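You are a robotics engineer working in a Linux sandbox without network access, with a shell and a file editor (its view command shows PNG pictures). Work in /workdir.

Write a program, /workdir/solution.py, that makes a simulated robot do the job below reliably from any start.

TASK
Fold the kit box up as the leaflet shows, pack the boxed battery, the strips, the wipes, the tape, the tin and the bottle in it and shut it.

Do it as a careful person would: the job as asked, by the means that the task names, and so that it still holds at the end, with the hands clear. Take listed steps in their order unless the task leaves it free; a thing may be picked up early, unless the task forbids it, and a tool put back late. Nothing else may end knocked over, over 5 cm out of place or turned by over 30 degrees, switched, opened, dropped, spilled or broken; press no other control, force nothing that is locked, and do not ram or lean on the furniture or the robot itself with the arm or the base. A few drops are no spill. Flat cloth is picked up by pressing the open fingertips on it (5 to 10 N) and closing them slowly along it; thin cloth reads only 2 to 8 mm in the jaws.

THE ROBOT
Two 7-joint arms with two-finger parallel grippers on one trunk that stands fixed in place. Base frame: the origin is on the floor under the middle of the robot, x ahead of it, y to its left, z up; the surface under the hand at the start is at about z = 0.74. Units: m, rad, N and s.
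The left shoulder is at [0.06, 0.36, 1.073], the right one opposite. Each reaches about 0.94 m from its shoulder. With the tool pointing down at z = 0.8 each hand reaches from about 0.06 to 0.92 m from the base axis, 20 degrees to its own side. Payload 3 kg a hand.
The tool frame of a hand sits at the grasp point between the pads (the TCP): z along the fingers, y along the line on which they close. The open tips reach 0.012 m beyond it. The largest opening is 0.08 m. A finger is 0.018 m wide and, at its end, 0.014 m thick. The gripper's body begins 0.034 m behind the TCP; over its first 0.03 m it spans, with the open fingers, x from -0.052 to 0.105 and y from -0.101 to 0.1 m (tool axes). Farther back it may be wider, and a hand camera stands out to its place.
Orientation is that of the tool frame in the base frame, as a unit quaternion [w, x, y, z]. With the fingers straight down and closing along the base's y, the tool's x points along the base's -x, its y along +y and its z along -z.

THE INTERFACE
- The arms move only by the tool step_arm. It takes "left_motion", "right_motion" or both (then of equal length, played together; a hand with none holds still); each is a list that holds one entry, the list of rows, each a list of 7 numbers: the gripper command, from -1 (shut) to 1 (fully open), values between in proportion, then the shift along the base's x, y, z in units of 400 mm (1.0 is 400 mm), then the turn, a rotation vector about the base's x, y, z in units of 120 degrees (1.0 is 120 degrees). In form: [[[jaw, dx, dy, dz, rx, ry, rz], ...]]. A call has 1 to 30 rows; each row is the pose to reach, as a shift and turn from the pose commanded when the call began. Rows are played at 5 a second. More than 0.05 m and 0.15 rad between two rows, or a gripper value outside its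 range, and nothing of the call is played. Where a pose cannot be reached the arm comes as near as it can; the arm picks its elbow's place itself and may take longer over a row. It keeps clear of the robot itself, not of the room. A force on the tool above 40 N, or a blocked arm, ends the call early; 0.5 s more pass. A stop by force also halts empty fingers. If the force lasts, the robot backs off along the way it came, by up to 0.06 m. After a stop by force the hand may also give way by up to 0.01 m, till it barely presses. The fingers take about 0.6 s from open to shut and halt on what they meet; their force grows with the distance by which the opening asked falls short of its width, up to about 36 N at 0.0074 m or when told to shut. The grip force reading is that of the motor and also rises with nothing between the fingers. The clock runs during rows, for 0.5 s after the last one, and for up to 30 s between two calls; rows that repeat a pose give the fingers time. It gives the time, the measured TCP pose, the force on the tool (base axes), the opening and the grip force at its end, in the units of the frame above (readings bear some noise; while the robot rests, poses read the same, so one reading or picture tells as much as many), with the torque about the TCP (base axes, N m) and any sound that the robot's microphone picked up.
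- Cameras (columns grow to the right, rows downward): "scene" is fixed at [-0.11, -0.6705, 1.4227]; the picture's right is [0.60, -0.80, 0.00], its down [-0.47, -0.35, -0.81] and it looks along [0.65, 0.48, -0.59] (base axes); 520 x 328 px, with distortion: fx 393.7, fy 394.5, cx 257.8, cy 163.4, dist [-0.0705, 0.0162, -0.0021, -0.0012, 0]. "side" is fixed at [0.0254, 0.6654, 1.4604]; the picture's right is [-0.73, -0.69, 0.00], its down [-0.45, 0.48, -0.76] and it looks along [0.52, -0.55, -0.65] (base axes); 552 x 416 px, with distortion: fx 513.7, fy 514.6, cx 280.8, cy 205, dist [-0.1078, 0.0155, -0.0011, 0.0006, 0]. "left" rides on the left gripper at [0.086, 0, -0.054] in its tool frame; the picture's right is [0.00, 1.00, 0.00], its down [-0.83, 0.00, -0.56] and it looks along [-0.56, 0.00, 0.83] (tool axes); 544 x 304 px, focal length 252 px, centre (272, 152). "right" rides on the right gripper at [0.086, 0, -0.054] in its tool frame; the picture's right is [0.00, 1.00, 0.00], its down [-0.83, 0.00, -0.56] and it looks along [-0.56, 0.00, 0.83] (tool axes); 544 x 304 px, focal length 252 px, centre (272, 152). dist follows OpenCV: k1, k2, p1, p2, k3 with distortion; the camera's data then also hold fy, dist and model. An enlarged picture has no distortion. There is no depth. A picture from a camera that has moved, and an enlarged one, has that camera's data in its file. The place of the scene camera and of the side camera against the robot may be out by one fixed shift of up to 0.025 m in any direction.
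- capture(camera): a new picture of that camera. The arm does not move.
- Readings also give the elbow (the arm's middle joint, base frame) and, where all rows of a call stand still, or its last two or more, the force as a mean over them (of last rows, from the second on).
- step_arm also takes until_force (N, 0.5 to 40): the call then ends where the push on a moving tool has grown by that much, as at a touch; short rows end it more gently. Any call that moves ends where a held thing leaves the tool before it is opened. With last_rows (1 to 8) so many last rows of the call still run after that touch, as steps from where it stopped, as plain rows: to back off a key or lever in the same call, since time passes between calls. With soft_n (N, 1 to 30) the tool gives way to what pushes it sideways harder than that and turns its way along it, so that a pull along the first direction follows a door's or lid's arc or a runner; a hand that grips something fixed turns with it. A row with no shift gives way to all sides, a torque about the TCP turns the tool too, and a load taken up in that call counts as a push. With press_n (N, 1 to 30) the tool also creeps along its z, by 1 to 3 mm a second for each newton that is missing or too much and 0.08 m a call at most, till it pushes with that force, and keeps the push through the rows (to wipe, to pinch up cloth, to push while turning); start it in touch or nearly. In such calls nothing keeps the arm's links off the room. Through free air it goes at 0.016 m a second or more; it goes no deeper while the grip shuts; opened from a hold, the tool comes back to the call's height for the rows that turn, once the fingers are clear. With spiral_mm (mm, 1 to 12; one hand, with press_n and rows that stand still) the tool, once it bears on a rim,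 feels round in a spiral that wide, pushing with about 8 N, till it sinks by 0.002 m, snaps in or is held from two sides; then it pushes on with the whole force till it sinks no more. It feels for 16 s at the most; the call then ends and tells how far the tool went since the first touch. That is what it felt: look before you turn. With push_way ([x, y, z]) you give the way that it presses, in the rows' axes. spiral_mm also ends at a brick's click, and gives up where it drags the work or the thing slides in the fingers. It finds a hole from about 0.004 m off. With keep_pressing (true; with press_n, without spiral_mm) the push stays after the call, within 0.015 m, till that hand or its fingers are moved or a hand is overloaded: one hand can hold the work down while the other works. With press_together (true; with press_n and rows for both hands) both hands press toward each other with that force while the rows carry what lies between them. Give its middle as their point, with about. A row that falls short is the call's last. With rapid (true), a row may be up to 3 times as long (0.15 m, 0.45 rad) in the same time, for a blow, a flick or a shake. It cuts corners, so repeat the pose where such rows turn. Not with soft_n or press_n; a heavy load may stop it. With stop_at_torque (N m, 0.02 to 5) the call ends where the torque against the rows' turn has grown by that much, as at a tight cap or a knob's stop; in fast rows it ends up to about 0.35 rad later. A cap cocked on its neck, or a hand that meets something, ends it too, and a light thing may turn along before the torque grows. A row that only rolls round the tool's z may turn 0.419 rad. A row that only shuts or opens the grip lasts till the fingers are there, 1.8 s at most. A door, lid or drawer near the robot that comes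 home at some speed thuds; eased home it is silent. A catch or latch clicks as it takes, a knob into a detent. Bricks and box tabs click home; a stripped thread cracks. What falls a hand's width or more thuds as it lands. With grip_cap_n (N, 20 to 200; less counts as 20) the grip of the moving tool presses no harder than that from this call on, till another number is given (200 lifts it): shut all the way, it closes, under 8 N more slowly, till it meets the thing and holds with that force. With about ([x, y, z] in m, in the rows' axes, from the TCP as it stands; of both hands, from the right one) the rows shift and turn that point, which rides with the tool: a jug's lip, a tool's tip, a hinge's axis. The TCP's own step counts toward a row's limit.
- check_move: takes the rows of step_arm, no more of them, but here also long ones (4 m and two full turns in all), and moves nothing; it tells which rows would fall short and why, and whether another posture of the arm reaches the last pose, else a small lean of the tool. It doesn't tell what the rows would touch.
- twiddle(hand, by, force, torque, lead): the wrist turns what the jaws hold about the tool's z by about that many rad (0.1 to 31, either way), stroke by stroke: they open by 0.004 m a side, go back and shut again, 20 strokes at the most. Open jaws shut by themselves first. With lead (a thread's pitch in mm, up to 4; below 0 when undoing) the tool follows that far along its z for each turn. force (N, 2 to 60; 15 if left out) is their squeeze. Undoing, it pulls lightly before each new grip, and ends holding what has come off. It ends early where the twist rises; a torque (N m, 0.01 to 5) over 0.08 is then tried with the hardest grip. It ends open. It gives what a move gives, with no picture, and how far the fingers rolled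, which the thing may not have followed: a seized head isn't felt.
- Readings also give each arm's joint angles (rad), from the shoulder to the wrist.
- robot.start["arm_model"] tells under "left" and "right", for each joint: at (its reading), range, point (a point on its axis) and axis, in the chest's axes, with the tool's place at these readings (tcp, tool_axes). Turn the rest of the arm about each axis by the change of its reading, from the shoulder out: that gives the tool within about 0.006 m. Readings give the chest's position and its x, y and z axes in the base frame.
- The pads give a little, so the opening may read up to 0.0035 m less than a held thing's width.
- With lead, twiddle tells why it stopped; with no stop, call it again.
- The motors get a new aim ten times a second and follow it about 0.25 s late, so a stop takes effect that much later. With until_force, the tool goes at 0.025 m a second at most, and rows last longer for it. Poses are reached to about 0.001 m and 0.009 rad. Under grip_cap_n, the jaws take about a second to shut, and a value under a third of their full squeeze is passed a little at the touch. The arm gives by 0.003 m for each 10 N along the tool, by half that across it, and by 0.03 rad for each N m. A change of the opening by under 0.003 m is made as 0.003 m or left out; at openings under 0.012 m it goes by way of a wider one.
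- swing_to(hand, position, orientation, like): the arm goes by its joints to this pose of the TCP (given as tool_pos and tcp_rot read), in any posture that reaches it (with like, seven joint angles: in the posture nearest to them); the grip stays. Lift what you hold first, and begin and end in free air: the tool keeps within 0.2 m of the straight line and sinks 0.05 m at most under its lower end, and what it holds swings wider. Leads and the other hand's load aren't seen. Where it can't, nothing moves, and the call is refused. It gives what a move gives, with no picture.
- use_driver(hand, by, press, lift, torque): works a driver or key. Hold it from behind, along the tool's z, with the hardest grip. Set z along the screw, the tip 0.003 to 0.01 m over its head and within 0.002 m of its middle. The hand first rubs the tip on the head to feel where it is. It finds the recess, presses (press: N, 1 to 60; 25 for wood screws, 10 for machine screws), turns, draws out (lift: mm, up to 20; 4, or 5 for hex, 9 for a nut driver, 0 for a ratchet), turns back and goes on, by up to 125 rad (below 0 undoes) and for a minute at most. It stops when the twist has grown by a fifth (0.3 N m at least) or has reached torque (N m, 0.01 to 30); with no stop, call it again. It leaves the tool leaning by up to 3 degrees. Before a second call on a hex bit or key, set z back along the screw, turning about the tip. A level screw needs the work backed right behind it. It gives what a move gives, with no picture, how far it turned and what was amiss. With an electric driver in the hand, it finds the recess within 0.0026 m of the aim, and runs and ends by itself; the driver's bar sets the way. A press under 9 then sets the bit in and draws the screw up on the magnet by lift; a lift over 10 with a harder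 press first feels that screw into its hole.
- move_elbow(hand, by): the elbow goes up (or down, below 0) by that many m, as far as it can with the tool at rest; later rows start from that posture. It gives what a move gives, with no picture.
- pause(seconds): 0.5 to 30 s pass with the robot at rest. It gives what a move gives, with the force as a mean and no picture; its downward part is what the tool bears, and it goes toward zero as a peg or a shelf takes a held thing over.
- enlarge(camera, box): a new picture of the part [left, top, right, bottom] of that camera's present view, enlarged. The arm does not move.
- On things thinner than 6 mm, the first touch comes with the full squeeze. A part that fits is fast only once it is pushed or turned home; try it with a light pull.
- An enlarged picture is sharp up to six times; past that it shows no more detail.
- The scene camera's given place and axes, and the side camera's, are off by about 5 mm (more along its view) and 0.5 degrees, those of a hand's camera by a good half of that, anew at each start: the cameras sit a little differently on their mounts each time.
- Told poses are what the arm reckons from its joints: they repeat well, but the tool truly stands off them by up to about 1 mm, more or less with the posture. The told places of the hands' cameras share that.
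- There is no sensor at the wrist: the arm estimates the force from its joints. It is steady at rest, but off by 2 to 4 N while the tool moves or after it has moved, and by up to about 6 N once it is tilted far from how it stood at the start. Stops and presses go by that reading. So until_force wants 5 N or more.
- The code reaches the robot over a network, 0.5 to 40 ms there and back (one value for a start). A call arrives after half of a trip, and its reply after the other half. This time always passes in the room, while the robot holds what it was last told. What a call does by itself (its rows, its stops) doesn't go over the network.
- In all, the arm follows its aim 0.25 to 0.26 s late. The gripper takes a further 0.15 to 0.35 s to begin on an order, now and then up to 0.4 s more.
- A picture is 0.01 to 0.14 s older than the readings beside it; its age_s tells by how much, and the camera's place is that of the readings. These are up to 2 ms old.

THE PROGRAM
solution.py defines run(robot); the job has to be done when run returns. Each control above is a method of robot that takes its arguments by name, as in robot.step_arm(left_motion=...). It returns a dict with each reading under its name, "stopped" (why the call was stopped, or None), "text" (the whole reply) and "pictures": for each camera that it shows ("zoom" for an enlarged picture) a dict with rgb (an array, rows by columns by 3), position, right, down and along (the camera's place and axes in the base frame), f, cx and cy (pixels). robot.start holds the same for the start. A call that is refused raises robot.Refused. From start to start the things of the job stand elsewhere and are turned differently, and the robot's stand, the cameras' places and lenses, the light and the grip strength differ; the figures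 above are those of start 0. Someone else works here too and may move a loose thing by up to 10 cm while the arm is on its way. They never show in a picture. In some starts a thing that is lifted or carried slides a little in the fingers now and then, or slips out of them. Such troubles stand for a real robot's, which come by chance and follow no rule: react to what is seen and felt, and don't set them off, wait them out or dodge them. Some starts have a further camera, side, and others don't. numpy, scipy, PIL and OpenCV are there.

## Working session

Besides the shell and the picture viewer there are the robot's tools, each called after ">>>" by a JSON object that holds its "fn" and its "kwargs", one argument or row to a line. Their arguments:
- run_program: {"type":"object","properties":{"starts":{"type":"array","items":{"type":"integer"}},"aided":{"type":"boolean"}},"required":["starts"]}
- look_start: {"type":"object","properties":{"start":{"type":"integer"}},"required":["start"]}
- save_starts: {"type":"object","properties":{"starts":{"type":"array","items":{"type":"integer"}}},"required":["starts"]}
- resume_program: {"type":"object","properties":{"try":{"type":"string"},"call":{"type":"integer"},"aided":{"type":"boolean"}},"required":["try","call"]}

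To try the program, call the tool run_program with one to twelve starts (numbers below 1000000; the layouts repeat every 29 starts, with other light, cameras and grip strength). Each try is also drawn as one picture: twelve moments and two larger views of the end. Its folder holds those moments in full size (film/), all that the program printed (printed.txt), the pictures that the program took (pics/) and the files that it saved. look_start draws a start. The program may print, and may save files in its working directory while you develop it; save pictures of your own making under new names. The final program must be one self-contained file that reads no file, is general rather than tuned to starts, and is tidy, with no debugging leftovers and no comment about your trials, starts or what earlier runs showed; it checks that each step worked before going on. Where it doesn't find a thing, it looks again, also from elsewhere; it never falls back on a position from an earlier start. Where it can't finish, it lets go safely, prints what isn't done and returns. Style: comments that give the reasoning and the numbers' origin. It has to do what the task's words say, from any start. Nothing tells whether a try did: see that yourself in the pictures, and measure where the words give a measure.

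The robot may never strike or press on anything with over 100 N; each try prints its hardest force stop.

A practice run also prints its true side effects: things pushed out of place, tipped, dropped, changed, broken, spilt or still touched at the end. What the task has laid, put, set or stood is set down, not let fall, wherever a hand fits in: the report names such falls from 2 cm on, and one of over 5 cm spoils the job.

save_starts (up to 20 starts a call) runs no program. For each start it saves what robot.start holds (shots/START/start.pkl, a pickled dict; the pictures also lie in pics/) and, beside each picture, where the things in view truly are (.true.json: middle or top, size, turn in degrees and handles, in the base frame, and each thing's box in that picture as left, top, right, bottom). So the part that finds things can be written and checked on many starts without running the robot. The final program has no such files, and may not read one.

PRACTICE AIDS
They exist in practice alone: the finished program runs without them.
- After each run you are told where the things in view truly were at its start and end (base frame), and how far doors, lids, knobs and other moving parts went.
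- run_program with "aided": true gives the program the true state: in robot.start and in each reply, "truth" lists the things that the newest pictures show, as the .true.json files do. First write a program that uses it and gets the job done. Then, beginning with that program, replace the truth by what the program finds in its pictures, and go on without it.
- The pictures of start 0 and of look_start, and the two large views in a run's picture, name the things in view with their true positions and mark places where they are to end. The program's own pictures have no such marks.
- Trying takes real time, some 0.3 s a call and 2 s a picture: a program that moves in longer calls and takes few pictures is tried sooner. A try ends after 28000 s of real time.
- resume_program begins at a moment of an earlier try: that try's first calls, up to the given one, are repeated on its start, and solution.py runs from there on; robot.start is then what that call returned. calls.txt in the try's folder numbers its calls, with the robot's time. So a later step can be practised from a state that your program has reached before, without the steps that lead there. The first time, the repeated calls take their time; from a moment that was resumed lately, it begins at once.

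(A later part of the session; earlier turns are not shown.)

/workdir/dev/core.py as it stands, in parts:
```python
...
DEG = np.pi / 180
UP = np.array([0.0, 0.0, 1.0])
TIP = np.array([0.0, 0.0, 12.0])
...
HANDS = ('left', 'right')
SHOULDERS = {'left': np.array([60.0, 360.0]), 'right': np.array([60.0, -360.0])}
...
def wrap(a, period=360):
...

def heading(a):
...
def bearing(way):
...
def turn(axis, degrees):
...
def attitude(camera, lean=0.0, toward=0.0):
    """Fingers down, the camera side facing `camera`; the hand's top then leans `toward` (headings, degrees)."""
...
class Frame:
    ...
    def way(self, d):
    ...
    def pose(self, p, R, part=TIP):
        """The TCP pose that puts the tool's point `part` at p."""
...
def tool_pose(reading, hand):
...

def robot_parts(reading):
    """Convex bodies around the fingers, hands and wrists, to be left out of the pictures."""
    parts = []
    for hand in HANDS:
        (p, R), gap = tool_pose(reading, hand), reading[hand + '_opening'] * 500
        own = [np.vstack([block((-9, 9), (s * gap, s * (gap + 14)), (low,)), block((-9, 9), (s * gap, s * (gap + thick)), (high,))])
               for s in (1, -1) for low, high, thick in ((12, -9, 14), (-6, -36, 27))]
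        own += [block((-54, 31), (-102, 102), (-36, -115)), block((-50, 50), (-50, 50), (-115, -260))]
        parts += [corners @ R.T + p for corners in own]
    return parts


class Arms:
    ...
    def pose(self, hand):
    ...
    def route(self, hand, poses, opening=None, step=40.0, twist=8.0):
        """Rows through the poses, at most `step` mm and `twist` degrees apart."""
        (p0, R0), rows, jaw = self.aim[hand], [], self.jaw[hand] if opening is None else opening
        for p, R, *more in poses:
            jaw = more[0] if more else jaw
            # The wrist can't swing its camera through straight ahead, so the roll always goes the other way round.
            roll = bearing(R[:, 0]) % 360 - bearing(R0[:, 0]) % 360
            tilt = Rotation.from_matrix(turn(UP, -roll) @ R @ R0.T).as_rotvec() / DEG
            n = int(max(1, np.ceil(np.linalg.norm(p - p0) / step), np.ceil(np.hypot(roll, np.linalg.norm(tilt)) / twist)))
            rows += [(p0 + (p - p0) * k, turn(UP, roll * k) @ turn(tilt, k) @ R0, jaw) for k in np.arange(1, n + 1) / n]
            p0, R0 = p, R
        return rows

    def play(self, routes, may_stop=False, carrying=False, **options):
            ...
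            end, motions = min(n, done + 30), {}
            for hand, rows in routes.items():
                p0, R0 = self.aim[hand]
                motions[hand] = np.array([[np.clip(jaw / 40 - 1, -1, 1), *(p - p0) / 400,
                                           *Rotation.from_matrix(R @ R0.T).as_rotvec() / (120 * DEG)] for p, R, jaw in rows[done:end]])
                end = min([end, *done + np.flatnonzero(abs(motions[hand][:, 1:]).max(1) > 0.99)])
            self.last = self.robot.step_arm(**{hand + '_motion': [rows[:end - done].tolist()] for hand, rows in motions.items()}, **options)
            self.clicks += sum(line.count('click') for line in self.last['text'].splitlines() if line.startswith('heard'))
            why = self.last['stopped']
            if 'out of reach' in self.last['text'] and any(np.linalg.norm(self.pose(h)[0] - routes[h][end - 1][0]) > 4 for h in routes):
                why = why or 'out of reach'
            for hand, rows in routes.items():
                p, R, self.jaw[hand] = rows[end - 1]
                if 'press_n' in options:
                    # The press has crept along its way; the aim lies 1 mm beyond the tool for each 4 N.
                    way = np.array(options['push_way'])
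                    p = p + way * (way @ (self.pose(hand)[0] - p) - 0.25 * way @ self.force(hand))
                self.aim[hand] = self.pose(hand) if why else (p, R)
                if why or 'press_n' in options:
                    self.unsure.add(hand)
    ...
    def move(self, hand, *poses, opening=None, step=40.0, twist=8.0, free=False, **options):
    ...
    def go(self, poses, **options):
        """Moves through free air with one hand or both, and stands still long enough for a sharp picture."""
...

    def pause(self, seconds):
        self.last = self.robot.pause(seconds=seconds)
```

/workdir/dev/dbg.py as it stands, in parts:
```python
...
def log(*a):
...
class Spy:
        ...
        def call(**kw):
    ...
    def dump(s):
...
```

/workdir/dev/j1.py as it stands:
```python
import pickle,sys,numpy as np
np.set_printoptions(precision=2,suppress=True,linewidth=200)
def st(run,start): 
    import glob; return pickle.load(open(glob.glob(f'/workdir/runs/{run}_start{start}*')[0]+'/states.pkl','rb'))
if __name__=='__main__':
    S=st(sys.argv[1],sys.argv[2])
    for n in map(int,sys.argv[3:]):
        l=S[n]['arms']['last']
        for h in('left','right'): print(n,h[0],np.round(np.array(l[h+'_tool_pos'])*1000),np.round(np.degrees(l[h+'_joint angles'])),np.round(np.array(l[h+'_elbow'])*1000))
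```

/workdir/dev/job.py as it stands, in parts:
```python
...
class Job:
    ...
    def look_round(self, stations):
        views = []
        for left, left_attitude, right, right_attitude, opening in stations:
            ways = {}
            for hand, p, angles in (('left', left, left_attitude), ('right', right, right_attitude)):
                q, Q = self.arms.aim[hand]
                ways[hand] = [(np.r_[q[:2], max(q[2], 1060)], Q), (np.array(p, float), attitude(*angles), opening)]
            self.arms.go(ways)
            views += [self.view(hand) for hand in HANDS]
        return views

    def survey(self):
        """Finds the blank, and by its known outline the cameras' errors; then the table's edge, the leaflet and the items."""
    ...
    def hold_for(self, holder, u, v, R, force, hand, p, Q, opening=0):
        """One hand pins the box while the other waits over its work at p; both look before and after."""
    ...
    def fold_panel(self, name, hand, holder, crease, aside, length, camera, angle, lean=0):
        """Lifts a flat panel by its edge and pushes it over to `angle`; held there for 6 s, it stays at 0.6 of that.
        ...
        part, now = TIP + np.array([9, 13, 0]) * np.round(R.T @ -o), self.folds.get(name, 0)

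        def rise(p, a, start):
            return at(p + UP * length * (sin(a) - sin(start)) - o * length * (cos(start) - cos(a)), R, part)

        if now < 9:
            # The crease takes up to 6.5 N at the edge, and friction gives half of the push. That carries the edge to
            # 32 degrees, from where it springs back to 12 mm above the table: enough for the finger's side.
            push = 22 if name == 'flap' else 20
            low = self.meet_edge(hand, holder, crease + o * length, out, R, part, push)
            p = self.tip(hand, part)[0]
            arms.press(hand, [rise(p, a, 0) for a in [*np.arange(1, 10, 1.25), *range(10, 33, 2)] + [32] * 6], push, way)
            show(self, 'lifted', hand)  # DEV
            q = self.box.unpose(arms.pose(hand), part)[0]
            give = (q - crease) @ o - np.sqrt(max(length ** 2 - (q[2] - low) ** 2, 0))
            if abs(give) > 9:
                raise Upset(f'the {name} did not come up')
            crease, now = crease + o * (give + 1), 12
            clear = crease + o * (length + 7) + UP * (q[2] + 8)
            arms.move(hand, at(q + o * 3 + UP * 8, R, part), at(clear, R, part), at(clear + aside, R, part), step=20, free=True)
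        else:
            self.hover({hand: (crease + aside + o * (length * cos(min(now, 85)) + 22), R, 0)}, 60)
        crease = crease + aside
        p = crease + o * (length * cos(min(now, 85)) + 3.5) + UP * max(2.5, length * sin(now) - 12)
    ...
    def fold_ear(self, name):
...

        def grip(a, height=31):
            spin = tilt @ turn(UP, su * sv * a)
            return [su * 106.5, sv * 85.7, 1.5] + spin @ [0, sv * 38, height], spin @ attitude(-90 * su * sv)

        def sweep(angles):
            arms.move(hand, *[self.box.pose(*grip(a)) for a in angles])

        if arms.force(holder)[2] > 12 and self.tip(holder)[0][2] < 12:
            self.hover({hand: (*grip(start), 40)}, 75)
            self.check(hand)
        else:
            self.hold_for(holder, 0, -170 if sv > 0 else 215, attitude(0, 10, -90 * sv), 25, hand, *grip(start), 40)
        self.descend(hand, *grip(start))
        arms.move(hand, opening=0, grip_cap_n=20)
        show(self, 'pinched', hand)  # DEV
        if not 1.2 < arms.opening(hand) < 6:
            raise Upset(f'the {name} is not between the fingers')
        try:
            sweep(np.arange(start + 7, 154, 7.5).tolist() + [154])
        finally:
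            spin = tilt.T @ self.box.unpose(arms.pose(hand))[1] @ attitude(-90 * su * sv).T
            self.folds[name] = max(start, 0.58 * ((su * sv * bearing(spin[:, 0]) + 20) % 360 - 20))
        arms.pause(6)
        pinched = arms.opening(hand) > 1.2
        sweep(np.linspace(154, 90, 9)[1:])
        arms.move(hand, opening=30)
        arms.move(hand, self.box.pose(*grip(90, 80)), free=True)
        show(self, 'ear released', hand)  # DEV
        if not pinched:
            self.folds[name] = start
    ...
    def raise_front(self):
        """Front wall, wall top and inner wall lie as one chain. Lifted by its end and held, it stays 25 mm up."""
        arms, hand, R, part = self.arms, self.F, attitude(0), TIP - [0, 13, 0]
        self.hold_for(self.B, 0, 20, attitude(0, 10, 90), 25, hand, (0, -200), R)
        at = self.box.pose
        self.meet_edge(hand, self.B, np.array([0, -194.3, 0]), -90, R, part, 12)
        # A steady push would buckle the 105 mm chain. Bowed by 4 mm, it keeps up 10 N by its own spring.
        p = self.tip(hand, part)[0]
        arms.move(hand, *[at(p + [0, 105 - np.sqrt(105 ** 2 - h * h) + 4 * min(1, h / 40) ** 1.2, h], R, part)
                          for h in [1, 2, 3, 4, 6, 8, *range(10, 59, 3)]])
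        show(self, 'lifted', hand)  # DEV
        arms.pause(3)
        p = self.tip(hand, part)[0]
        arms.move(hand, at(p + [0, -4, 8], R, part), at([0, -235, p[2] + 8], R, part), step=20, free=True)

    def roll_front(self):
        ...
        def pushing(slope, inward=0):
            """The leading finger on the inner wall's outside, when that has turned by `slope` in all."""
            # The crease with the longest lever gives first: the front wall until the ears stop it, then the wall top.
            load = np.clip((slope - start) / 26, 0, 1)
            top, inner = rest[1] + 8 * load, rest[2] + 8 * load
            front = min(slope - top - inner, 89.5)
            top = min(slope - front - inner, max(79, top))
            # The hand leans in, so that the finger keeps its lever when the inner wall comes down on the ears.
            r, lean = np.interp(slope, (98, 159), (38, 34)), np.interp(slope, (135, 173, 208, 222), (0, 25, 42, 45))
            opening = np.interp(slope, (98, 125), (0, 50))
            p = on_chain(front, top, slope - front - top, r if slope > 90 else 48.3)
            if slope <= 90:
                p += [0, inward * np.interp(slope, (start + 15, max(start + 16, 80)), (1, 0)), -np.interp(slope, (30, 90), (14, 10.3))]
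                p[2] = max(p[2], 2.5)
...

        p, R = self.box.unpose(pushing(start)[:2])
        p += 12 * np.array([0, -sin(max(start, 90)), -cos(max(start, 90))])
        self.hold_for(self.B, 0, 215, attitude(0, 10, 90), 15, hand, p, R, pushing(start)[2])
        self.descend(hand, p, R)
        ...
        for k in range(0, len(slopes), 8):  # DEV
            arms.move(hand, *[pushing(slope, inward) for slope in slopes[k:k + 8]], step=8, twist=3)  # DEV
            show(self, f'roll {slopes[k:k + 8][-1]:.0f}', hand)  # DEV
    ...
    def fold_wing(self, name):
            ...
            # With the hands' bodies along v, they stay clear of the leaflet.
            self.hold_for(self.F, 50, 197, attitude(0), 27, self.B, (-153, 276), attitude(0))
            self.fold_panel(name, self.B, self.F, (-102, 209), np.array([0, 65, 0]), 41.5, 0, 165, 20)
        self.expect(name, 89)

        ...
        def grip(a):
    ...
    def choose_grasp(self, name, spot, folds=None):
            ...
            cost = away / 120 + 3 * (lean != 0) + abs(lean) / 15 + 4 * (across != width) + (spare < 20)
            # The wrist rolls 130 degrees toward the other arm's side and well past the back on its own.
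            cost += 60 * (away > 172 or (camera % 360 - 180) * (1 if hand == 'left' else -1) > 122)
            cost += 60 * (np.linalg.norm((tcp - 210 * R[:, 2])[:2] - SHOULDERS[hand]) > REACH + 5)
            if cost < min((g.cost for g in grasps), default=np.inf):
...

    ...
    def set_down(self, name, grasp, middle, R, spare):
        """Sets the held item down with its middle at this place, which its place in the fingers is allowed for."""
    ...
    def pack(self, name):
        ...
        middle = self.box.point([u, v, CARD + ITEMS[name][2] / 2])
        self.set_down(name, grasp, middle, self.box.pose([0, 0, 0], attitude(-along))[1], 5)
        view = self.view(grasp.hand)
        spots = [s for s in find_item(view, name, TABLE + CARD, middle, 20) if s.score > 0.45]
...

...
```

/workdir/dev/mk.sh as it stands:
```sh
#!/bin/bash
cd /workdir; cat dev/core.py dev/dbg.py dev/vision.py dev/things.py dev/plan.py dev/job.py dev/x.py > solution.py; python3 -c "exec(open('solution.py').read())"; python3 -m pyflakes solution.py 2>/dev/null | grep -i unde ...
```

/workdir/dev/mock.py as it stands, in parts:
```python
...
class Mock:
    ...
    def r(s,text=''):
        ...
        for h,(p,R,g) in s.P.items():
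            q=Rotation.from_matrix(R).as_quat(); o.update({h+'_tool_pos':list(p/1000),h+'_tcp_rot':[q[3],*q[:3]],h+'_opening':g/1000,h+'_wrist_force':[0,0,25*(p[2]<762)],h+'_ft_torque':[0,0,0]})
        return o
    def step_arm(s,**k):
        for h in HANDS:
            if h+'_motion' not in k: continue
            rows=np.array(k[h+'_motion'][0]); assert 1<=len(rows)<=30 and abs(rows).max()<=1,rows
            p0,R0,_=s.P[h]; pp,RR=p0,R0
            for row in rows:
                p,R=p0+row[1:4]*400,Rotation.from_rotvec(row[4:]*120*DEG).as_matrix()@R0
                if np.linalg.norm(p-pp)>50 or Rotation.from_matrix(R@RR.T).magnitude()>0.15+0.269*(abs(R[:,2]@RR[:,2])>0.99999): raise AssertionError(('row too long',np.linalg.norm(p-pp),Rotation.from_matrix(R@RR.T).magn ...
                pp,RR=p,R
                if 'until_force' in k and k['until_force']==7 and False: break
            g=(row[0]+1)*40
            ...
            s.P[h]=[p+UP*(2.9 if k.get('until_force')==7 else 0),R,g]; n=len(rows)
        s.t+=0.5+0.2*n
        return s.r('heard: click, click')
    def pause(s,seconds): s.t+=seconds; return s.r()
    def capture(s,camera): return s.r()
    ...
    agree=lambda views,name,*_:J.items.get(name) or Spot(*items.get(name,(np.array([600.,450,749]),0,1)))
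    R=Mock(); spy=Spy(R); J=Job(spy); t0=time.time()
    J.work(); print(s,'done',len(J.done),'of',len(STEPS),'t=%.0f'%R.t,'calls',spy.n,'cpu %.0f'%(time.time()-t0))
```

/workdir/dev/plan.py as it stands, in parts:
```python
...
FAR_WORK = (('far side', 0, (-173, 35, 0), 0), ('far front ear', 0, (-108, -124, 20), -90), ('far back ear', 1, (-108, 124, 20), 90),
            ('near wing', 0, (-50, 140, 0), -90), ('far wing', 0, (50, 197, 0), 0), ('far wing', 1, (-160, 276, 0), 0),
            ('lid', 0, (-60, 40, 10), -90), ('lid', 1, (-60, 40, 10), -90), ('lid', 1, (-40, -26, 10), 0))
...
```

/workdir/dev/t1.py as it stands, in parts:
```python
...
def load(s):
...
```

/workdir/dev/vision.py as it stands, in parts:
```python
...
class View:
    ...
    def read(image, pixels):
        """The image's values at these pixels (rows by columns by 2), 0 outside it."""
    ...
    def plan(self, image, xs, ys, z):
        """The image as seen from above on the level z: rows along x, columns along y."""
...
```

```bash
cd /workdir
python3 - <<'EOF'
s=open('dev/core.py').read()
def rep(a,b):
    global s
    assert s.count(a)>=1,a
    s=s.replace(a,b)
rep('''def robot_parts(reading):''','''def wrist_roll(hand, pose):
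    """The last joint's angle for this pose, counted from the middle of its range, which goes 164 degrees either way."""
    return wrap(bearing(pose[1][:, 0]) - bearing(pose[0][:2] - SHOULDERS[hand]) - (135 if hand == 'left' else 225))


def robot_parts(reading):''')
rep('''            # The wrist can't swing its camera through straight ahead, so the roll always goes the other way round.
            roll = bearing(R[:, 0]) % 360 - bearing(R0[:, 0]) % 360
''','''            # A roll may have to go the long way round, to stay within the last joint's range.
            roll = wrap(bearing(R[:, 0]) - bearing(R0[:, 0]))
            if abs(roll) > 30:
                roll += 360 * round((wrist_roll(hand, (p, R)) - wrist_roll(hand, (p0, R0)) - roll) / 360)
''')
rep('''            why = self.last['stopped']
            if 'out of reach' in self.last['text'] and any(np.linalg.norm(self.pose(h)[0] - routes[h][end - 1][0]) > 4 for h in routes):
                why = why or 'out of reach'
''','''            why = self.last['stopped'] or ('out of reach' if 'out of reach' in self.last['text'] else None)
''')
rep('''    def pause(self, seconds):''','''    def unwind(self, hand):
        """Near the trunk the shoulder's first and third joints wind up against each other, which costs reach later."""
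        joints = self.last[hand + '_joint angles']
        if abs(joints[2]) > 1.3:
            self.last = self.robot.swing_to(hand=hand, position=self.last[hand + '_tool_pos'], orientation=self.last[hand + '_tcp_rot'],
                                            like=[0.6, -0.3, 0, joints[3], 0, 1.0, 0.6])
            self.aim[hand] = self.pose(hand)

    def pause(self, seconds):''')
open('dev/core.py','w').write(s)

s=open('dev/job.py').read()
rep('''        self.arms.go(ways)

    def inspect''','''        self.arms.go(ways)
        for hand in HANDS:
            self.arms.unwind(hand)

    def inspect''')
rep('''        def grip(a, height=31):
            spin = tilt @ turn(UP, su * sv * a)
            return [su * 106.5, sv * 85.7, 1.5] + spin @ [0, sv * 38, height], spin @ attitude(-90 * su * sv)

        def sweep(angles):
            arms.move(hand, *[self.box.pose(*grip(a)) for a in angles])

''','''        def grip(a, height=31):
            spin = tilt @ turn(UP, su * sv * a)
            return [su * 106.5, sv * 85.7, 1.5] + spin @ [0, sv * 38, height], spin @ R

        def sweep(angles):
            arms.move(hand, *[self.box.pose(*grip(a)) for a in angles])

        # Of the two ways to face the ear, the wrist has room for the whole turn in one.
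        R = attitude(-90 * su * sv)
        if abs(wrist_roll(hand, self.box.pose(*grip(77)))) > 90:
            R = attitude(90 * su * sv)
''')
rep("@ attitude(-90 * su * sv).T\n","@ R.T\n")
rep("""            # The wrist rolls 130 degrees toward the other arm's side and well past the back on its own.
            cost += 60 * (away > 172 or (camera % 360 - 180) * (1 if hand == 'left' else -1) > 122)
""","""            cost += 60 * (abs(wrist_roll(hand, (tcp, R))) > 160)
""")
rep("""        self.set_down(name, grasp, middle, self.box.pose([0, 0, 0], attitude(-along))[1], 5)
""","""        poses = [self.box.pose([u, v, 0], attitude(camera)) for camera in {along, -along}]
        self.set_down(name, grasp, middle, min(poses, key=lambda pose: abs(wrist_roll(grasp.hand, pose)))[1], 5)
""")
rep("""            self.hold_for(self.F, 50, 197, attitude(0), 27, self.B, (-153, 276), attitude(0))
            self.fold_panel(name, self.B, self.F, (-102, 209), np.array([0, 65, 0]), 41.5, 0, 165, 20)
""","""            self.hold_for(self.F, 60, 226, attitude(-90, 22, -90), 27, self.B, (-153, 276), attitude(0))
            self.fold_panel(name, self.B, self.F, (-102, 250), np.array([0, 24, 0]), 41.5, 0, 165, 20)
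""")
rep("if abs(give) > 9:","if abs(give) > 14:")
rep("push = 22 if name == 'flap' else 20","push = 22 if name == 'flap' else 16 if name == 'near wing' else 20")
rep("4 * min(1, h / 40) ** 1.2","3 * min(1, h / 40) ** 1.2")
rep("*range(10, 59, 3)]])","*range(10, 74, 3)]])")
rep("Bowed by 4 mm","Bowed by 3 mm")
rep("""            top, inner = rest[1] + 8 * load, rest[2] + 8 * load
            front = min(slope - top - inner, 89.5)
""","""            top, inner = rest[1] + 11 * load, rest[2] + np.interp(slope, (110, 150), (8, 14)) * load
            # Drawn back a little, the front wall lets the ears spring out from under the inner wall.
            front = min(slope - top - inner, np.interp(slope, (110, 150), (88, 85)))
""")
rep("np.interp(slope, (98, 159), (38, 34))","np.interp(slope, (98, 159), (38, 35))")
rep("self.hold_for(self.B, 0, 215, attitude(0, 10, 90), 15,","self.hold_for(self.B, 0, 260, attitude(0, 12, 90), 15,")
rep("slopes[k:k + 8]], step=8, twist=3)","slopes[k:k + 8]], step=8, twist=3)")
open('dev/job.py','w').write(s)
s=open('dev/plan.py').read()
rep("('far wing', 0, (50, 197, 0), 0), ","")
open('dev/plan.py','w').write(s)
s=open('dev/mock.py').read()
rep("h+'_ft_torque':[0,0,0]","h+'_ft_torque':[0,0,0],h+'_joint angles':[0]*7")
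rep("""        s.t+=0.5+0.2*n
""","""        s.t+=0.5+0.2*n
        for i in range(n): TRACK.append((J.done[-1] if J.done else '',{h:rec[h][i] if h in rec else (s.P[h][0],s.P[h][1]) for h in HANDS}))
""")
rep("""        for h in HANDS:
            if h+'_motion' not in k: continue
""","""        rec={}
        for h in HANDS:
            if h+'_motion' not in k: continue
            rec[h]=[]
""")
rep("                pp,RR=p,R\n","                pp,RR=p,R; rec[h].append((p,R))\n")
rep("    R=Mock(); spy","    TRACK=[]; R=Mock(); spy")
s+="    pickle.dump(TRACK,open(f'/workdir/tmp/track{s}.pkl','wb'))\n"
open('dev/mock.py','w').write(s)
EOF
dev/mk.sh; nproc; (for k in 0 1 2 3; do python3 dev/mock.py $(seq $k 4 28) > tmp/m$k.txt 2>&1 & done; wait; cat tmp/m?.txt | cut -c1-150 | sort -n | grep -v 'done 19')
```

```text
23:50:39
2
!!!! UPSET there is no room to take the battery ['step', 'make_room', 'put_aside', 'pick']
!!!! UPSET there is no room to take the battery ['step', 'make_room', 'put_aside', 'pick']
!!!! UPSET there is no room to take the battery ['step', 'make_room', 'put_aside', 'pick']
!!!! UPSET there is no room to take the battery ['step', 'make_room', 'put_aside', 'pick']
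24 done 11 of 19 t=486 calls 235 cpu 12
```

```bash
cd /workdir && cat > dev/chunks.py <<'EOF'
import pickle,sys,itertools,numpy as np
from scipy.spatial.transform import Rotation as Ro
H=('left','right'); out=[]
def dev(T,i,j):
    w,best=0,None
    for h in H:
        P=np.array([t[h][0] for t in T[i:j+1]]); R=Ro.from_matrix([t[h][1] for t in T[i:j+1]])
        k=np.linspace(0,1,j-i+1)[:,None]; d=P[-1]-P[0]; L=np.linalg.norm(d)
        u=np.clip((P-P[0])@d/L**2,0,1)[:,None] if L>30 else k
        e=np.linalg.norm(P-P[0]-u*d,axis=1)/12
        rv=(R[-1]*R[0].inv()).as_rotvec()
        e=np.maximum(e,(R*(Ro.from_rotvec(u*rv)*R[0]).inv()).magnitude()/0.2)
        if np.linalg.norm(rv)>1.7: e[len(e)//2]=max(e[len(e)//2],1.01)
        if e[1:-1].size and e[1:-1].max()>w: w,best=e[1:-1].max(),i+1+e[1:-1].argmax()
    return w,best
def thin(T,n=27):
    keep=[0,len(T)-1]
    while True:
        w,b=max((dev(T,i,j) for i,j in zip(keep,keep[1:])),key=lambda x:x[0])
        if w<1 or len(keep)>=n: return [T[k] for k in keep],w
        keep=sorted(keep+[b])
STEPS=['survey','near side','far side','near front ear','far front ear','near back ear','far back ear','front','flap','near wing','far wing','back','battery','strips','wipes','tape','tin','bottle','lid']
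for s in map(int,sys.argv[1:]):
    TR=pickle.load(open(f'/workdir/tmp/track{s}.pkl','rb'))
    for prev,g in itertools.groupby(TR,key=lambda t:t[0]):
        if prev=='': continue
        T=[t[1] for t in g]; name=STEPS[STEPS.index(prev)+1]
        # split where both hands are high
        cuts=[0]+[i for i in range(1,len(T)-1) if all(T[i][h][0][2]>1000 for h in H) and not all(T[i-1][h][0][2]>1000 for h in H)]+[len(T)-1]
        for a,b in zip(cuts,cuts[1:]):
            if b-a>8:
                K,w=thin(T[a:b+1]); lead={h:(np.r_[K[0][h][0][:2],max(K[0][h][0][2],900)],K[0][h][1]) for h in H}
                out.append((s,name,[lead]+K))
pickle.dump(out,open('/workdir/tmp/chunks.pkl','wb')); print(len(out),'chunks',np.mean([len(c[2]) for c in out]))
EOF
python3 dev/chunks.py $(seq 0 28); cat > dev/xc.py <<'EOF'
def run(robot):
    P={h:tool_pose(robot.start,h) for h in HANDS}; t0=time.time()
    for s,name,K in pickle.load(open('/workdir/tmp/chunks.pkl','rb')):
        rows={h+'_motion':[[[0,*(k[h][0]-P[h][0])/400,*Rotation.from_matrix(k[h][1]@P[h][1].T).as_rotvec()/(120*DEG)] for k in K]] for h in HANDS}
        try: t=robot.check_move(**rows)['text']
        except robot.Refused as e: t='REFUSED '+str(e)
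        log(s,name,len(K),'|',t.replace('\n',' // ')[:700])
        if time.time()-t0>1500: break
EOF
cat dev/core.py dev/dbg.py dev/xc.py > solution.py
```

```text
715 chunks 10.60979020979021
```

>>> {"fn": "run_program", "kwargs": {
  "starts": [29],
  "aided": true
}}

```text
start 29: the program ran to its end; ended at 6 s after 715 calls; force stops 0; side effects: none; picture: runs/058_start29/film.png
truly, at the start (base frame, m): kit box middle [0.446, -0.032, 0.741], turned -158.0 degrees; boxed battery middle [0.569, 0.376, 0.748], turned -137.0 degrees; kit box inside top [0.446, -0.034, 0.743], turned -158.0 degrees; strips middle [0.537, -0.457, 0.748], turned -13.0 degrees; wipes middle [0.529, 0.225, 0.749], turned -56.0 degrees; tape middle [0.355, -0.427, 0.75], turned -60.0 degrees; tin middle [0.647, 0.205, 0.749], turned 153.0 degrees; bottle middle [0.628, -0.455, 0.749], turned -126.0 degrees; kit box lid flap middle [0.569, -0.336, 0.741], turned to 0.0 degrees (shut 90.0, open 0.0); kit box right lid wing middle [0.418, -0.288, 0.741], turned to 0.0 degrees (shut 90.0, open 0.0); kit box lid middle [0.53, -0.239, 0.741], turned to 0.0 degrees (shut 90.0, open 0.0); kit box left front ear middle [0.524, 0.124, 0.741], turned to -0.0 degrees (shut 90.0, open 0.0); kit box wall top middle [0.392, 0.1, 0.741], turned to -0.0 degrees (shut 90.0, open 0.0); kit box front wall middle [0.403, 0.074, 0.741], turned to -0.0 degrees (shut 90.0, open 0.0); kit box inner wall middle [0.382, 0.126, 0.741], turned to -0.0 degrees (shut 90.0, open 0.0); kit box left lid wing middle [0.643, -0.196, 0.741], turned to 0.0 degrees (shut 90.0, open 0.0)
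truly, at the end (base frame, m): kit box middle [0.446, -0.032, 0.741], turned -158.0 degrees; boxed battery middle [0.569, 0.376, 0.748], turned -137.0 degrees; kit box inside top [0.446, -0.034, 0.743], turned -158.0 degrees; strips middle [0.537, -0.457, 0.748], turned -13.0 degrees; wipes middle [0.529, 0.225, 0.749], turned -56.0 degrees; tape middle [0.355, -0.427, 0.75], turned -60.0 degrees; tin middle [0.647, 0.205, 0.749], turned 153.0 degrees; bottle middle [0.628, -0.455, 0.749], turned -126.0 degrees; kit box lid flap middle [0.569, -0.336, 0.741], turned to 0.0 degrees (shut 90.0, open 0.0); kit box right lid wing middle [0.418, -0.288, 0.741], turned to 0.0 degrees (shut 90.0, open 0.0); kit box lid middle [0.53, -0.239, 0.741], turned to 0.0 degrees (shut 90.0, open 0.0); kit box left front ear middle [0.524, 0.124, 0.741], turned to -0.0 degrees (shut 90.0, open 0.0); kit box wall top middle [0.392, 0.1, 0.741], turned to -0.0 degrees (shut 90.0, open 0.0); kit box front wall middle [0.403, 0.074, 0.741], turned to -0.0 degrees (shut 90.0, open 0.0); kit box inner wall middle [0.382, 0.126, 0.741], turned to -0.0 degrees (shut 90.0, open 0.0); kit box left lid wing middle [0.643, -0.196, 0.741], turned to 0.0 degrees (shut 90.0, open 0.0)
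truly, parts that move: kit box lid flap turns from 90 (shut) to 0 (open) degrees: 0 at the start, 0 to 0 on the way, 0 at the end; kit box right lid wing turns from 90 (shut) to 0 (open) degrees: 0 at the start, 0 to 0 on the way, 0 at the end; kit box lid turns from 90 (shut) to 0 (open) degrees: 0 at the start, 0 to 0 on the way, 0 at the end; kit box left front ear turns from 90 (shut) to 0 (open) degrees: -0 at the start, -0 to -0 on the way, -0 at the end; kit box wall top turns from 90 (shut) to 0 (open) degrees: -0 at the start, -0 to -0 on the way, -0 at the end; kit box front wall turns from 90 (shut) to 0 (open) degrees: -0 at the start, -0 to -0 on the way, -0 at the end; kit box inner wall turns from 90 (shut) to 0 (open) degrees: -0 at the start, -0 to -0 on the way, -0 at the end; kit box left lid wing turns from 90 (shut) to 0 (open) degrees: 0 at the start, 0 to 0 on the way, 0 at the end
```

```bash
cd /workdir; head -3 runs/058_start29/log.txt | cut -c1-500; cut -d'|' -f2 runs/058_start29/log.txt | sed 's/[0-9.-]\+/N/g' | cut -c1-170 | sort | uniq -c | sort -rn | head -20
```

```text
0 near side 17 | every row is in reach
0 far side 7 | every row is in reach
0 far side 17 | every row is in reach
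    637  every row is in reach
     21  right hand would fall short: row N, N (row N: joint N at its end (N is at the shoulder); short by N m and N rad; another posture of the arm reaches the last pose)
      9  right hand would fall short: row N, N, N (row N: joint N, N at its end (N is at the shoulder); short by N m and N rad; another posture of the arm reaches the last pose)
      7  right hand would fall short: row N (row N: the arm would meet the other arm; short by N m and N rad; another posture of the arm reaches the last pose)
      6  right hand would fall short: row N, N, N, N (row N: joint N, N at its end (N is at the shoulder); short by N m and N rad; another posture of the arm reaches the last pos
      6  left hand would fall short: row N (row N: the arm would meet the other arm; short by N m and N rad; another posture of the arm reaches the last pose)
      5  right hand would fall short: row N, N, N, N (row N: joint N at its end (N is at the shoulder); short by N m and N rad; another posture of the arm reaches the last pose)
      4  left hand would fall short: row N, N (row N: the arm would meet the other arm; short by N m and N rad; another posture of the arm reaches the last pose)
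      3  right hand would fall short: row N, N, N (row N: joint N at its end (N is at the shoulder); short by N m and N rad; another posture of the arm reaches the last pose)
      3  right hand would fall short: row N, N (row N: the arm would meet the other arm; short by N m and N rad; another posture of the arm reaches the last pose)
      3  right hand would fall short: row N (row N: joint N at its end (N is at the shoulder); short by N m and N rad; another posture of the arm reaches the last pose)
      2  right hand would fall short: row N, N, N, N, N, N, N (row N: joint N at its end (N is at the shoulder); short by N m and N rad; another posture of the arm reaches the la
      1  right hand would fall short: row N, N, N, N, N, N, N, N, N, N, N (row N: joint N, N at its end (N is at the shoulder); short by N m and N rad; another posture of the arm
      1  right hand would fall short: row N, N, N, N, N, N (row N: joint N, N at its end (N is at the shoulder); short by N m and N rad; another posture of the arm reaches the la
      1  right hand would fall short: row N, N, N, N, N (row N: the arm would meet the other arm; short by N m and N rad; another posture of the arm reaches the last pose)
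      1  right hand would fall short: row N, N, N (row N: the arm would meet the other arm; short by N m and N rad; another posture of the arm reaches the last pose)
      1  left hand would fall short: row N, N, N (row N: joint N, N at its end (N is at the shoulder); short by N m and N rad; another posture of the arm reaches the last pose)
      1  left hand would fall short: row N, N, N (row N: joint N at its end (N is at the shoulder); short by N m and N rad; another posture of the arm reaches the last pose)
      1  left hand would fall short: row N, N (row N: joint N at its end (N is at the shoulder); short by N m and N rad; another posture of the arm reaches the last pose)
      1  left hand would fall short: row N (row N: the arm would meet the other arm; short by N m and N rad; another posture of the arm reaches the last pose) // right hand would
```

```bash
cd /workdir && cat > dev/cm.py <<'EOF'
import re,sys,pickle,numpy as np,glob
src=open('/workdir/dev/core.py').read(); exec(src)
C=pickle.load(open('/workdir/tmp/chunks.pkl','rb'))
L=open(glob.glob(f'/workdir/runs/{sys.argv[1]}_*')[0]+'/log.txt').read().splitlines()
out=[]
for (s,name,K),l in zip(C,L):
    for m in re.finditer(r'(left|right) hand would fall short: row ([\d, ]+) \(row (\d+): ([^;(]*)[^;]*; short by ([\d.]+) m and ([\d.]+) rad',l):
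        h=m[1]; r=int(m[3])-1; r0=int(m[2].split(',')[0])-1
        def d(h,r):
            p,R=K[r][h]; return f"{h[0]}({p[0]:.0f},{p[1]:.0f},{p[2]-752:.0f}) c{bearing(R[:,0])%360:.0f} w{wrist_roll(h,K[r][h]):.0f} l{np.degrees(np.arccos(-R[2,2])):.0f}"
        out.append((name,m[4][:12],f"{s:2d} {name:10s} {h[0]} rows {m[2].replace(' ','')}/{len(K)} {m[4].replace('the arm would meet the ','').replace(' at its end','')} {float(m[5])*1000:.0f}mm {float(m[6])/DEG:.0f}d {d(h,r)}"+(' '+d(HANDS[h=='left'],r) if 'meet' in m[4] else '')))
for o in sorted(out,key=lambda o:o[:2]): print(o[2])
EOF
python3 dev/cm.py 058
```

```text
18 bottle     r rows 4/7 joint 4  104mm 0d r(310,-384,177) c219 w-1 l0
 1 far back ear r rows 1,2,3/10 joint 2, 7  73mm 39d r(433,-74,148) c360 w97 l4
 2 far back ear r rows 1,2,3,8/10 joint 2, 7  79mm 40d r(350,-78,148) c3 w94 l4
 3 far back ear r rows 1,2,3/10 joint 2, 7  105mm 46d r(473,22,148) c360 w92 l4
 5 far back ear r rows 1,2,3/10 joint 2, 7  63mm 36d r(385,-122,148) c360 w99 l4
 8 far back ear r rows 1,2,3/10 joint 2, 7  84mm 42d r(441,-38,148) c0 w95 l4
 9 far back ear r rows 1,2,3/10 joint 2, 7  75mm 40d r(409,-74,148) c0 w96 l4
10 far back ear r rows 1,2,3/10 joint 2, 7  73mm 39d r(345,-110,148) c0 w94 l4
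13 far back ear r rows 1,2,3,8/10 joint 2, 7  101mm 46d r(465,10,148) c360 w93 l4
17 far back ear r rows 1,2,3,8/10 joint 2, 7  75mm 39d r(438,-54,148) c3 w99 l4
19 far back ear r rows 1,2,3/10 joint 2, 7  84mm 42d r(441,-38,148) c0 w95 l4
20 far back ear r rows 1,2,3,8/10 joint 2, 7  84mm 42d r(441,-38,148) c360 w95 l4
24 far back ear r rows 1,2,3/10 joint 2, 7  84mm 42d r(441,-38,148) c0 w95 l4
25 far back ear r rows 1,2,3,8/10 joint 2, 7  76mm 39d r(398,-66,148) c3 w97 l4
26 far back ear r rows 1,2,3/10 joint 2, 7  89mm 43d r(401,-38,148) c0 w92 l4
27 far back ear r rows 1,2,3,8/10 joint 2, 7  78mm 39d r(382,-66,148) c3 w96 l4
 0 far back ear r rows 1,2,3/10 joint 7  72mm 38d r(350,-102,148) c3 w96 l4
 6 far back ear r rows 1,2,3,6/10 joint 7  107mm 48d r(305,-38,148) c360 w82 l4
 7 far back ear l rows 1,2,3/10 joint 7  57mm 47d l(494,18,148) c357 w-100 l4
12 far back ear r rows 1,2,3,7/10 joint 7  98mm 46d r(345,-38,148) c0 w86 l4
15 far back ear r rows 1,2,3/10 joint 7  72mm 38d r(350,-102,148) c3 w96 l4
16 far back ear r rows 1,2,3/10 joint 7  95mm 45d r(481,-2,148) c360 w95 l4
23 far back ear r rows 1,2,3,7/10 joint 7  81mm 42d r(393,-62,148) c360 w93 l4
 6 far side   l rows 3,4,5/6 joint 2, 4  54mm 3d l(260,244,90) c187 w82 l0
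13 far side   r rows 5,6/7 other arm 19mm 4d r(430,46,23) c270 w-3 l6 l(369,170,90) c203 w100 l0
21 far side   r rows 5,6/7 other arm 44mm 3d r(463,53,23) c279 w8 l6 l(460,152,90) c199 w92 l0
26 far side   r rows 5,6/7 other arm 15mm 0d r(366,-2,23) c270 w-4 l6 l(388,117,90) c184 w86 l0
 0 far wing   l rows 16,17/17 other arm 10mm 0d l(372,-236,99) c93 w20 l22 r(537,-275,114) c183 w-52 l2
 1 far wing   l rows 16/17 other arm 7mm 0d l(448,-210,99) c90 w11 l22 r(611,-256,114) c180 w-56 l1
 2 far wing   l rows 16/17 other arm 7mm 0d l(372,-212,99) c93 w19 l22 r(537,-251,114) c183 w-55 l1
 5 far wing   l rows 16,17/17 other arm 9mm 0d l(400,-258,99) c90 w16 l22 r(563,-304,114) c180 w-51 l1
 9 far wing   l rows 16/17 other arm 5mm 0d l(424,-210,99) c90 w12 l22 r(587,-256,114) c180 w-56 l1
10 far wing   l rows 16,17/17 other arm 9mm 0d l(360,-246,99) c90 w19 l22 r(523,-292,114) c180 w-53 l2
15 far wing   l rows 16,17/17 other arm 10mm 0d l(372,-236,99) c93 w20 l22 r(537,-275,114) c183 w-52 l1
17 far wing   l rows 16/17 other arm 5mm 0d l(460,-188,99) c93 w12 l22 r(625,-227,114) c183 w-55 l2
25 far wing   l rows 16/17 other arm 8mm 0d l(420,-200,99) c93 w15 l22 r(585,-239,114) c183 w-55 l2
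27 far wing   l rows 16/17 other arm 7mm 0d l(404,-200,99) c93 w16 l22 r(569,-239,114) c183 w-55 l1
 6 lid        r rows 20/22 other arm 13mm 0d r(380,-10,149) c180 w-93 l18 l(380,111,56) c90 w-7 l25
 0 near back ear r rows 9,10/10 joint 7  31mm 50d r(353,-101,35) c3 w97 l4
 1 near back ear r rows 9,10/10 joint 7  33mm 52d r(436,-74,35) c360 w98 l4
 2 near back ear r rows 9,10/10 joint 7  34mm 54d r(353,-77,35) c3 w94 l4
 3 near back ear r rows 9,10/10 joint 7  40mm 64d r(476,22,35) c360 w92 l4
 5 near back ear r rows 9,10/10 joint 7  29mm 47d r(388,-122,35) c360 w99 l4
 6 near back ear r rows 9,10/10 joint 7  40mm 66d r(308,-38,35) c360 w83 l4
 7 near back ear l rows 9,10/10 joint 7  34mm 54d l(497,17,35) c357 w-100 l4
 8 near back ear r rows 9,10/10 joint 7  35mm 56d r(444,-38,35) c0 w95 l4
 9 near back ear r rows 9,10/10 joint 7  34mm 54d r(412,-74,35) c0 w96 l4
10 near back ear r rows 9,10/10 joint 7  34mm 52d r(348,-110,35) c0 w94 l4
11 near back ear r rows 8/10 joint 7  1mm 6d r(388,76,34) c62 w144 l4
12 near back ear r rows 9,10/10 joint 7  39mm 63d r(348,-38,35) c0 w87 l4
13 near back ear r rows 9,10/10 joint 7  39mm 62d r(468,10,35) c360 w93 l4
15 near back ear r rows 9,10/10 joint 7  31mm 50d r(353,-101,35) c3 w97 l4
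16 near back ear r rows 9,10/10 joint 7  38mm 60d r(484,-2,35) c360 w95 l4
17 near back ear r rows 9,10/10 joint 7  32mm 51d r(441,-53,35) c3 w99 l4
19 near back ear r rows 9,10/10 joint 7  35mm 56d r(444,-38,35) c0 w95 l4
20 near back ear r rows 9,10/10 joint 7  35mm 56d r(444,-38,35) c360 w95 l4
22 near back ear r rows 8/10 joint 7  2mm 10d r(426,90,34) c58 w142 l4
23 near back ear r rows 9,10/10 joint 7  35mm 56d r(396,-62,35) c360 w93 l4
24 near back ear r rows 9,10/10 joint 7  35mm 56d r(444,-38,35) c0 w95 l4
25 near back ear r rows 9,10/10 joint 7  32mm 52d r(401,-65,35) c3 w97 l4
26 near back ear r rows 9,10/10 joint 7  37mm 59d r(404,-38,35) c0 w92 l4
27 near back ear r rows 9,10/10 joint 7  33mm 53d r(385,-65,35) c3 w96 l4
28 near front ear l rows 8/10 joint 7  1mm 4d l(462,7,34) c308 w-146 l4
 6 near wing  r rows 3,4,5,6,7,8,9,10,11,13,14/14 joint 2, 4  49mm 25d r(224,-200,91) c270 w1 lnan
10 near wing  r rows 3,4,5,6,7,8,9,10,11,12,13,14,16,17/17 joint 2, 4  57mm 29d r(264,-272,91) c270 w22 l0
 0 near wing  r rows 3,4,5,11,12,13,14/14 joint 4  40mm 20d r(277,-268,91) c273 w25 lnan
 2 near wing  r rows 3,4,11,12/14 joint 4  21mm 11d r(277,-244,91) c273 w20 lnan
15 near wing  r rows 3,4,5,11,12,13,14/14 joint 4  40mm 20d r(277,-268,91) c273 w25 lnan
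18 near wing  r rows 3,4,11,12/14 joint 4  5mm 2d r(268,-214,91) c264 w4 lnan
 5 near wing  r rows 5/14 other arm 30mm 0d r(312,-284,0) c270 w28 lnan l(510,-258,5) c90 w9 l22
10 near wing  l rows 17/17 other arm 243mm 58d l(334,60,253) c173 w86 l9 r(322,-254,260) c180 w-67 l12
12 near wing  r rows 14/17 other arm 41mm 0d r(333,-226,11) c270 w19 lnan l(470,-174,5) c90 w7 l22
13 near wing  r rows 5/14 other arm 85mm 0d r(392,-152,0) c270 w13 lnan l(590,-126,5) c90 w-3 l22
16 near wing  r rows 5/16 other arm 42mm 0d r(400,-164,30) c270 w15 lnan l(606,-138,5) c90 w-3 l22
21 near wing  r rows 5/14 other arm 84mm 0d r(457,-148,0) c279 w26 lnan l(648,-91,5) c99 w1 l22
22 near wing  r rows 5/16 other arm 42mm 0d r(343,-98,30) c264 w-4 lnan l(551,-94,5) c84 w-8 l22
23 near wing  r rows 5,9,11,12,14/14 other arm 16mm 0d r(320,-224,0) c270 w17 lnan l(518,-198,5) c90 w6 l22
27 near wing  r rows 5,11,12/14 other arm 23mm 0d r(318,-231,0) c273 w21 lnan l(514,-195,5) c93 w9 l22
 6 tape       r rows 3,4,5,6,7,8/8 joint 2, 4  104mm 6d r(284,-386,70) c180 w-38 l0/workdir/dev/cm.py:10: RuntimeWarning: invalid value encountered in arccos
  p,R=K[r][h]; return f"{h[0]}({p[0]:.0f},{p[1]:.0f},{p[2]-752:.0f}) c{bearing(R[:,0])%360:.0f} w{wrist_roll(h,K[r][h]):.0f} l{np.degrees(np.arccos(-R[2,2])):.0f}"
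```

```bash
cd /workdir && cat > dev/xc2.py <<'EOF'
def run(robot):
    P={h:tool_pose(robot.start,h) for h in HANDS}
    def first(h,rows):
        t=robot.check_move(**{h+'_motion':[rows]})['text']
        m=re.search(r'row ([\d, ]+) \(row \d+: ([^;(]*)',t)
        return (int(m[1].split(',')[0])-1,m[2]) if m else (None,'')
    for h,s in (('right',-1),('left',1)):
      for x,y in ((310,120),(350,40),(450,0),(450,-70),(650,0),(400,400),(750,400)):
        p=np.array([x,s*y,790.]); o=''
        for d in (1,-1):
            angles=[d*a for a in list(range(0,80,20))+list(range(80,280,8))][:29]
            rows=[[0,*(p-P[h][0])/400,0,0,a/120] for a in angles]
            k,why=first(h,rows)
            o+=f" | {'ok' if k is None else round(angles[k]+180-bearing(p[:2]-SHOULDERS[h])-(135 if s>0 else 225))} {why[:14]}"
        log(h,x,y,o)
    h='right'
    for b in (40,0):
      for lean in (0,12):
        o=''
        for z in (0,30,60,90,130,180,260,330):
            rs=np.arange(340,100,-10); R=attitude(180+b,lean,b)
            rows=[[0,*(np.r_[SHOULDERS[h]+r*heading(b)[:2],740+z]-R@TIP-P[h][0])/400,*Rotation.from_matrix(R@P[h][1].T).as_rotvec()/(120*DEG)] for r in rs]
            k,why=first(h,rows); o+=f" z{z}:{None if k is None else rs[k]}({why[6:10]})"
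        log(b,lean,o)
EOF
cat dev/core.py dev/dbg.py dev/xc2.py > solution.py
```

```text
(no output)
```

>>> {"fn": "run_program", "kwargs": {
  "starts": [29],
  "aided": true
}}

```text
start 29: the program ran to its end; ended at 0 s after 60 calls; force stops 0; side effects: none; picture: runs/059_start29/film.png
truly, at the start (base frame, m): kit box middle [0.446, -0.032, 0.741], turned -158.0 degrees; boxed battery middle [0.569, 0.376, 0.748], turned -137.0 degrees; kit box inside top [0.446, -0.034, 0.743], turned -158.0 degrees; strips middle [0.537, -0.457, 0.748], turned -13.0 degrees; wipes middle [0.529, 0.225, 0.749], turned -56.0 degrees; tape middle [0.355, -0.427, 0.75], turned -60.0 degrees; tin middle [0.647, 0.205, 0.749], turned 153.0 degrees; bottle middle [0.628, -0.455, 0.749], turned -126.0 degrees; kit box lid flap middle [0.569, -0.336, 0.741], turned to 0.0 degrees (shut 90.0, open 0.0); kit box right lid wing middle [0.418, -0.288, 0.741], turned to 0.0 degrees (shut 90.0, open 0.0); kit box lid middle [0.53, -0.239, 0.741], turned to 0.0 degrees (shut 90.0, open 0.0); kit box left front ear middle [0.524, 0.124, 0.741], turned to -0.0 degrees (shut 90.0, open 0.0); kit box wall top middle [0.392, 0.1, 0.741], turned to -0.0 degrees (shut 90.0, open 0.0); kit box front wall middle [0.403, 0.074, 0.741], turned to -0.0 degrees (shut 90.0, open 0.0); kit box inner wall middle [0.382, 0.126, 0.741], turned to -0.0 degrees (shut 90.0, open 0.0); kit box left lid wing middle [0.643, -0.196, 0.741], turned to 0.0 degrees (shut 90.0, open 0.0)
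truly, at the end (base frame, m): kit box middle [0.446, -0.032, 0.741], turned -158.0 degrees; boxed battery middle [0.569, 0.376, 0.748], turned -137.0 degrees; kit box inside top [0.446, -0.034, 0.743], turned -158.0 degrees; strips middle [0.537, -0.457, 0.748], turned -13.0 degrees; wipes middle [0.529, 0.225, 0.749], turned -56.0 degrees; tape middle [0.355, -0.427, 0.75], turned -60.0 degrees; tin middle [0.647, 0.205, 0.749], turned 153.0 degrees; bottle middle [0.628, -0.455, 0.749], turned -126.0 degrees; kit box lid flap middle [0.569, -0.336, 0.741], turned to 0.0 degrees (shut 90.0, open 0.0); kit box right lid wing middle [0.418, -0.288, 0.741], turned to 0.0 degrees (shut 90.0, open 0.0); kit box lid middle [0.53, -0.239, 0.741], turned to 0.0 degrees (shut 90.0, open 0.0); kit box left front ear middle [0.524, 0.124, 0.741], turned to -0.0 degrees (shut 90.0, open 0.0); kit box wall top middle [0.392, 0.1, 0.741], turned to -0.0 degrees (shut 90.0, open 0.0); kit box front wall middle [0.403, 0.074, 0.741], turned to -0.0 degrees (shut 90.0, open 0.0); kit box inner wall middle [0.382, 0.126, 0.741], turned to -0.0 degrees (shut 90.0, open 0.0); kit box left lid wing middle [0.643, -0.196, 0.741], turned to 0.0 degrees (shut 90.0, open 0.0)
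truly, parts that move: kit box lid flap turns from 90 (shut) to 0 (open) degrees: 0 at the start, 0 to 0 on the way, 0 at the end; kit box right lid wing turns from 90 (shut) to 0 (open) degrees: 0 at the start, 0 to 0 on the way, 0 at the end; kit box lid turns from 90 (shut) to 0 (open) degrees: 0 at the start, 0 to 0 on the way, 0 at the end; kit box left front ear turns from 90 (shut) to 0 (open) degrees: -0 at the start, -0 to -0 on the way, -0 at the end; kit box wall top turns from 90 (shut) to 0 (open) degrees: -0 at the start, -0 to -0 on the way, -0 at the end; kit box front wall turns from 90 (shut) to 0 (open) degrees: -0 at the start, -0 to -0 on the way, -0 at the end; kit box inner wall turns from 90 (shut) to 0 (open) degrees: -0 at the start, -0 to -0 on the way, -0 at the end; kit box left lid wing turns from 90 (shut) to 0 (open) degrees: 0 at the start, 0 to 0 on the way, 0 at the end
```

```bash
cd /workdir && cat runs/059_start29/log.txt
```

```text
right 310 120  | ok  | -225 joint 7 at its
right 350 40  | ok  | -221 joint 7 at its
right 450 0  | ok  | -216 joint 7 at its
right 450 -70  | ok  | -213 joint 7 at its
right 650 0  | ok  | -188 the arm would 
right 400 400  | 226 joint 7 at its | -230 joint 7 at its
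right 750 400  | 206 joint 7 at its | -202 joint 7 at its
left 310 120  | 225 joint 7 at its | ok 
left 350 40  | 221 joint 7 at its | ok 
left 450 0  | 216 joint 7 at its | ok 
left 450 -70  | 213 joint 7 at its | ok 
left 650 0  | 204 joint 7 at its | ok 
left 400 400  | 230 joint 7 at its | -226 joint 7 at its
left 750 400  | 202 joint 7 at its | -206 joint 7 at its
40 0  z0:200(4, 6) z30:200(m wo) z60:240(4 at) z90:250(4 at) z130:250(2, 4) z180:240(2, 4) z260:200(m wo) z330:120(m wo)
40 12  z0:180(m wo) z30:190(4 at) z60:200(4 at) z90:210(4 at) z130:200(2, 4) z180:190(2, 4) z260:160(m wo) z330:None()
0 0  z0:200(m wo) z30:190(m wo) z60:240(4 at) z90:250(4 at) z130:250(2, 4) z180:240(2, 4) z260:200(m wo) z330:120(m wo)
0 12  z0:180(m wo) z30:190(4 at) z60:200(4 at) z90:200(2, 4) z130:200(2, 4) z180:190(2, 4) z260:160(m wo) z330:None()
```

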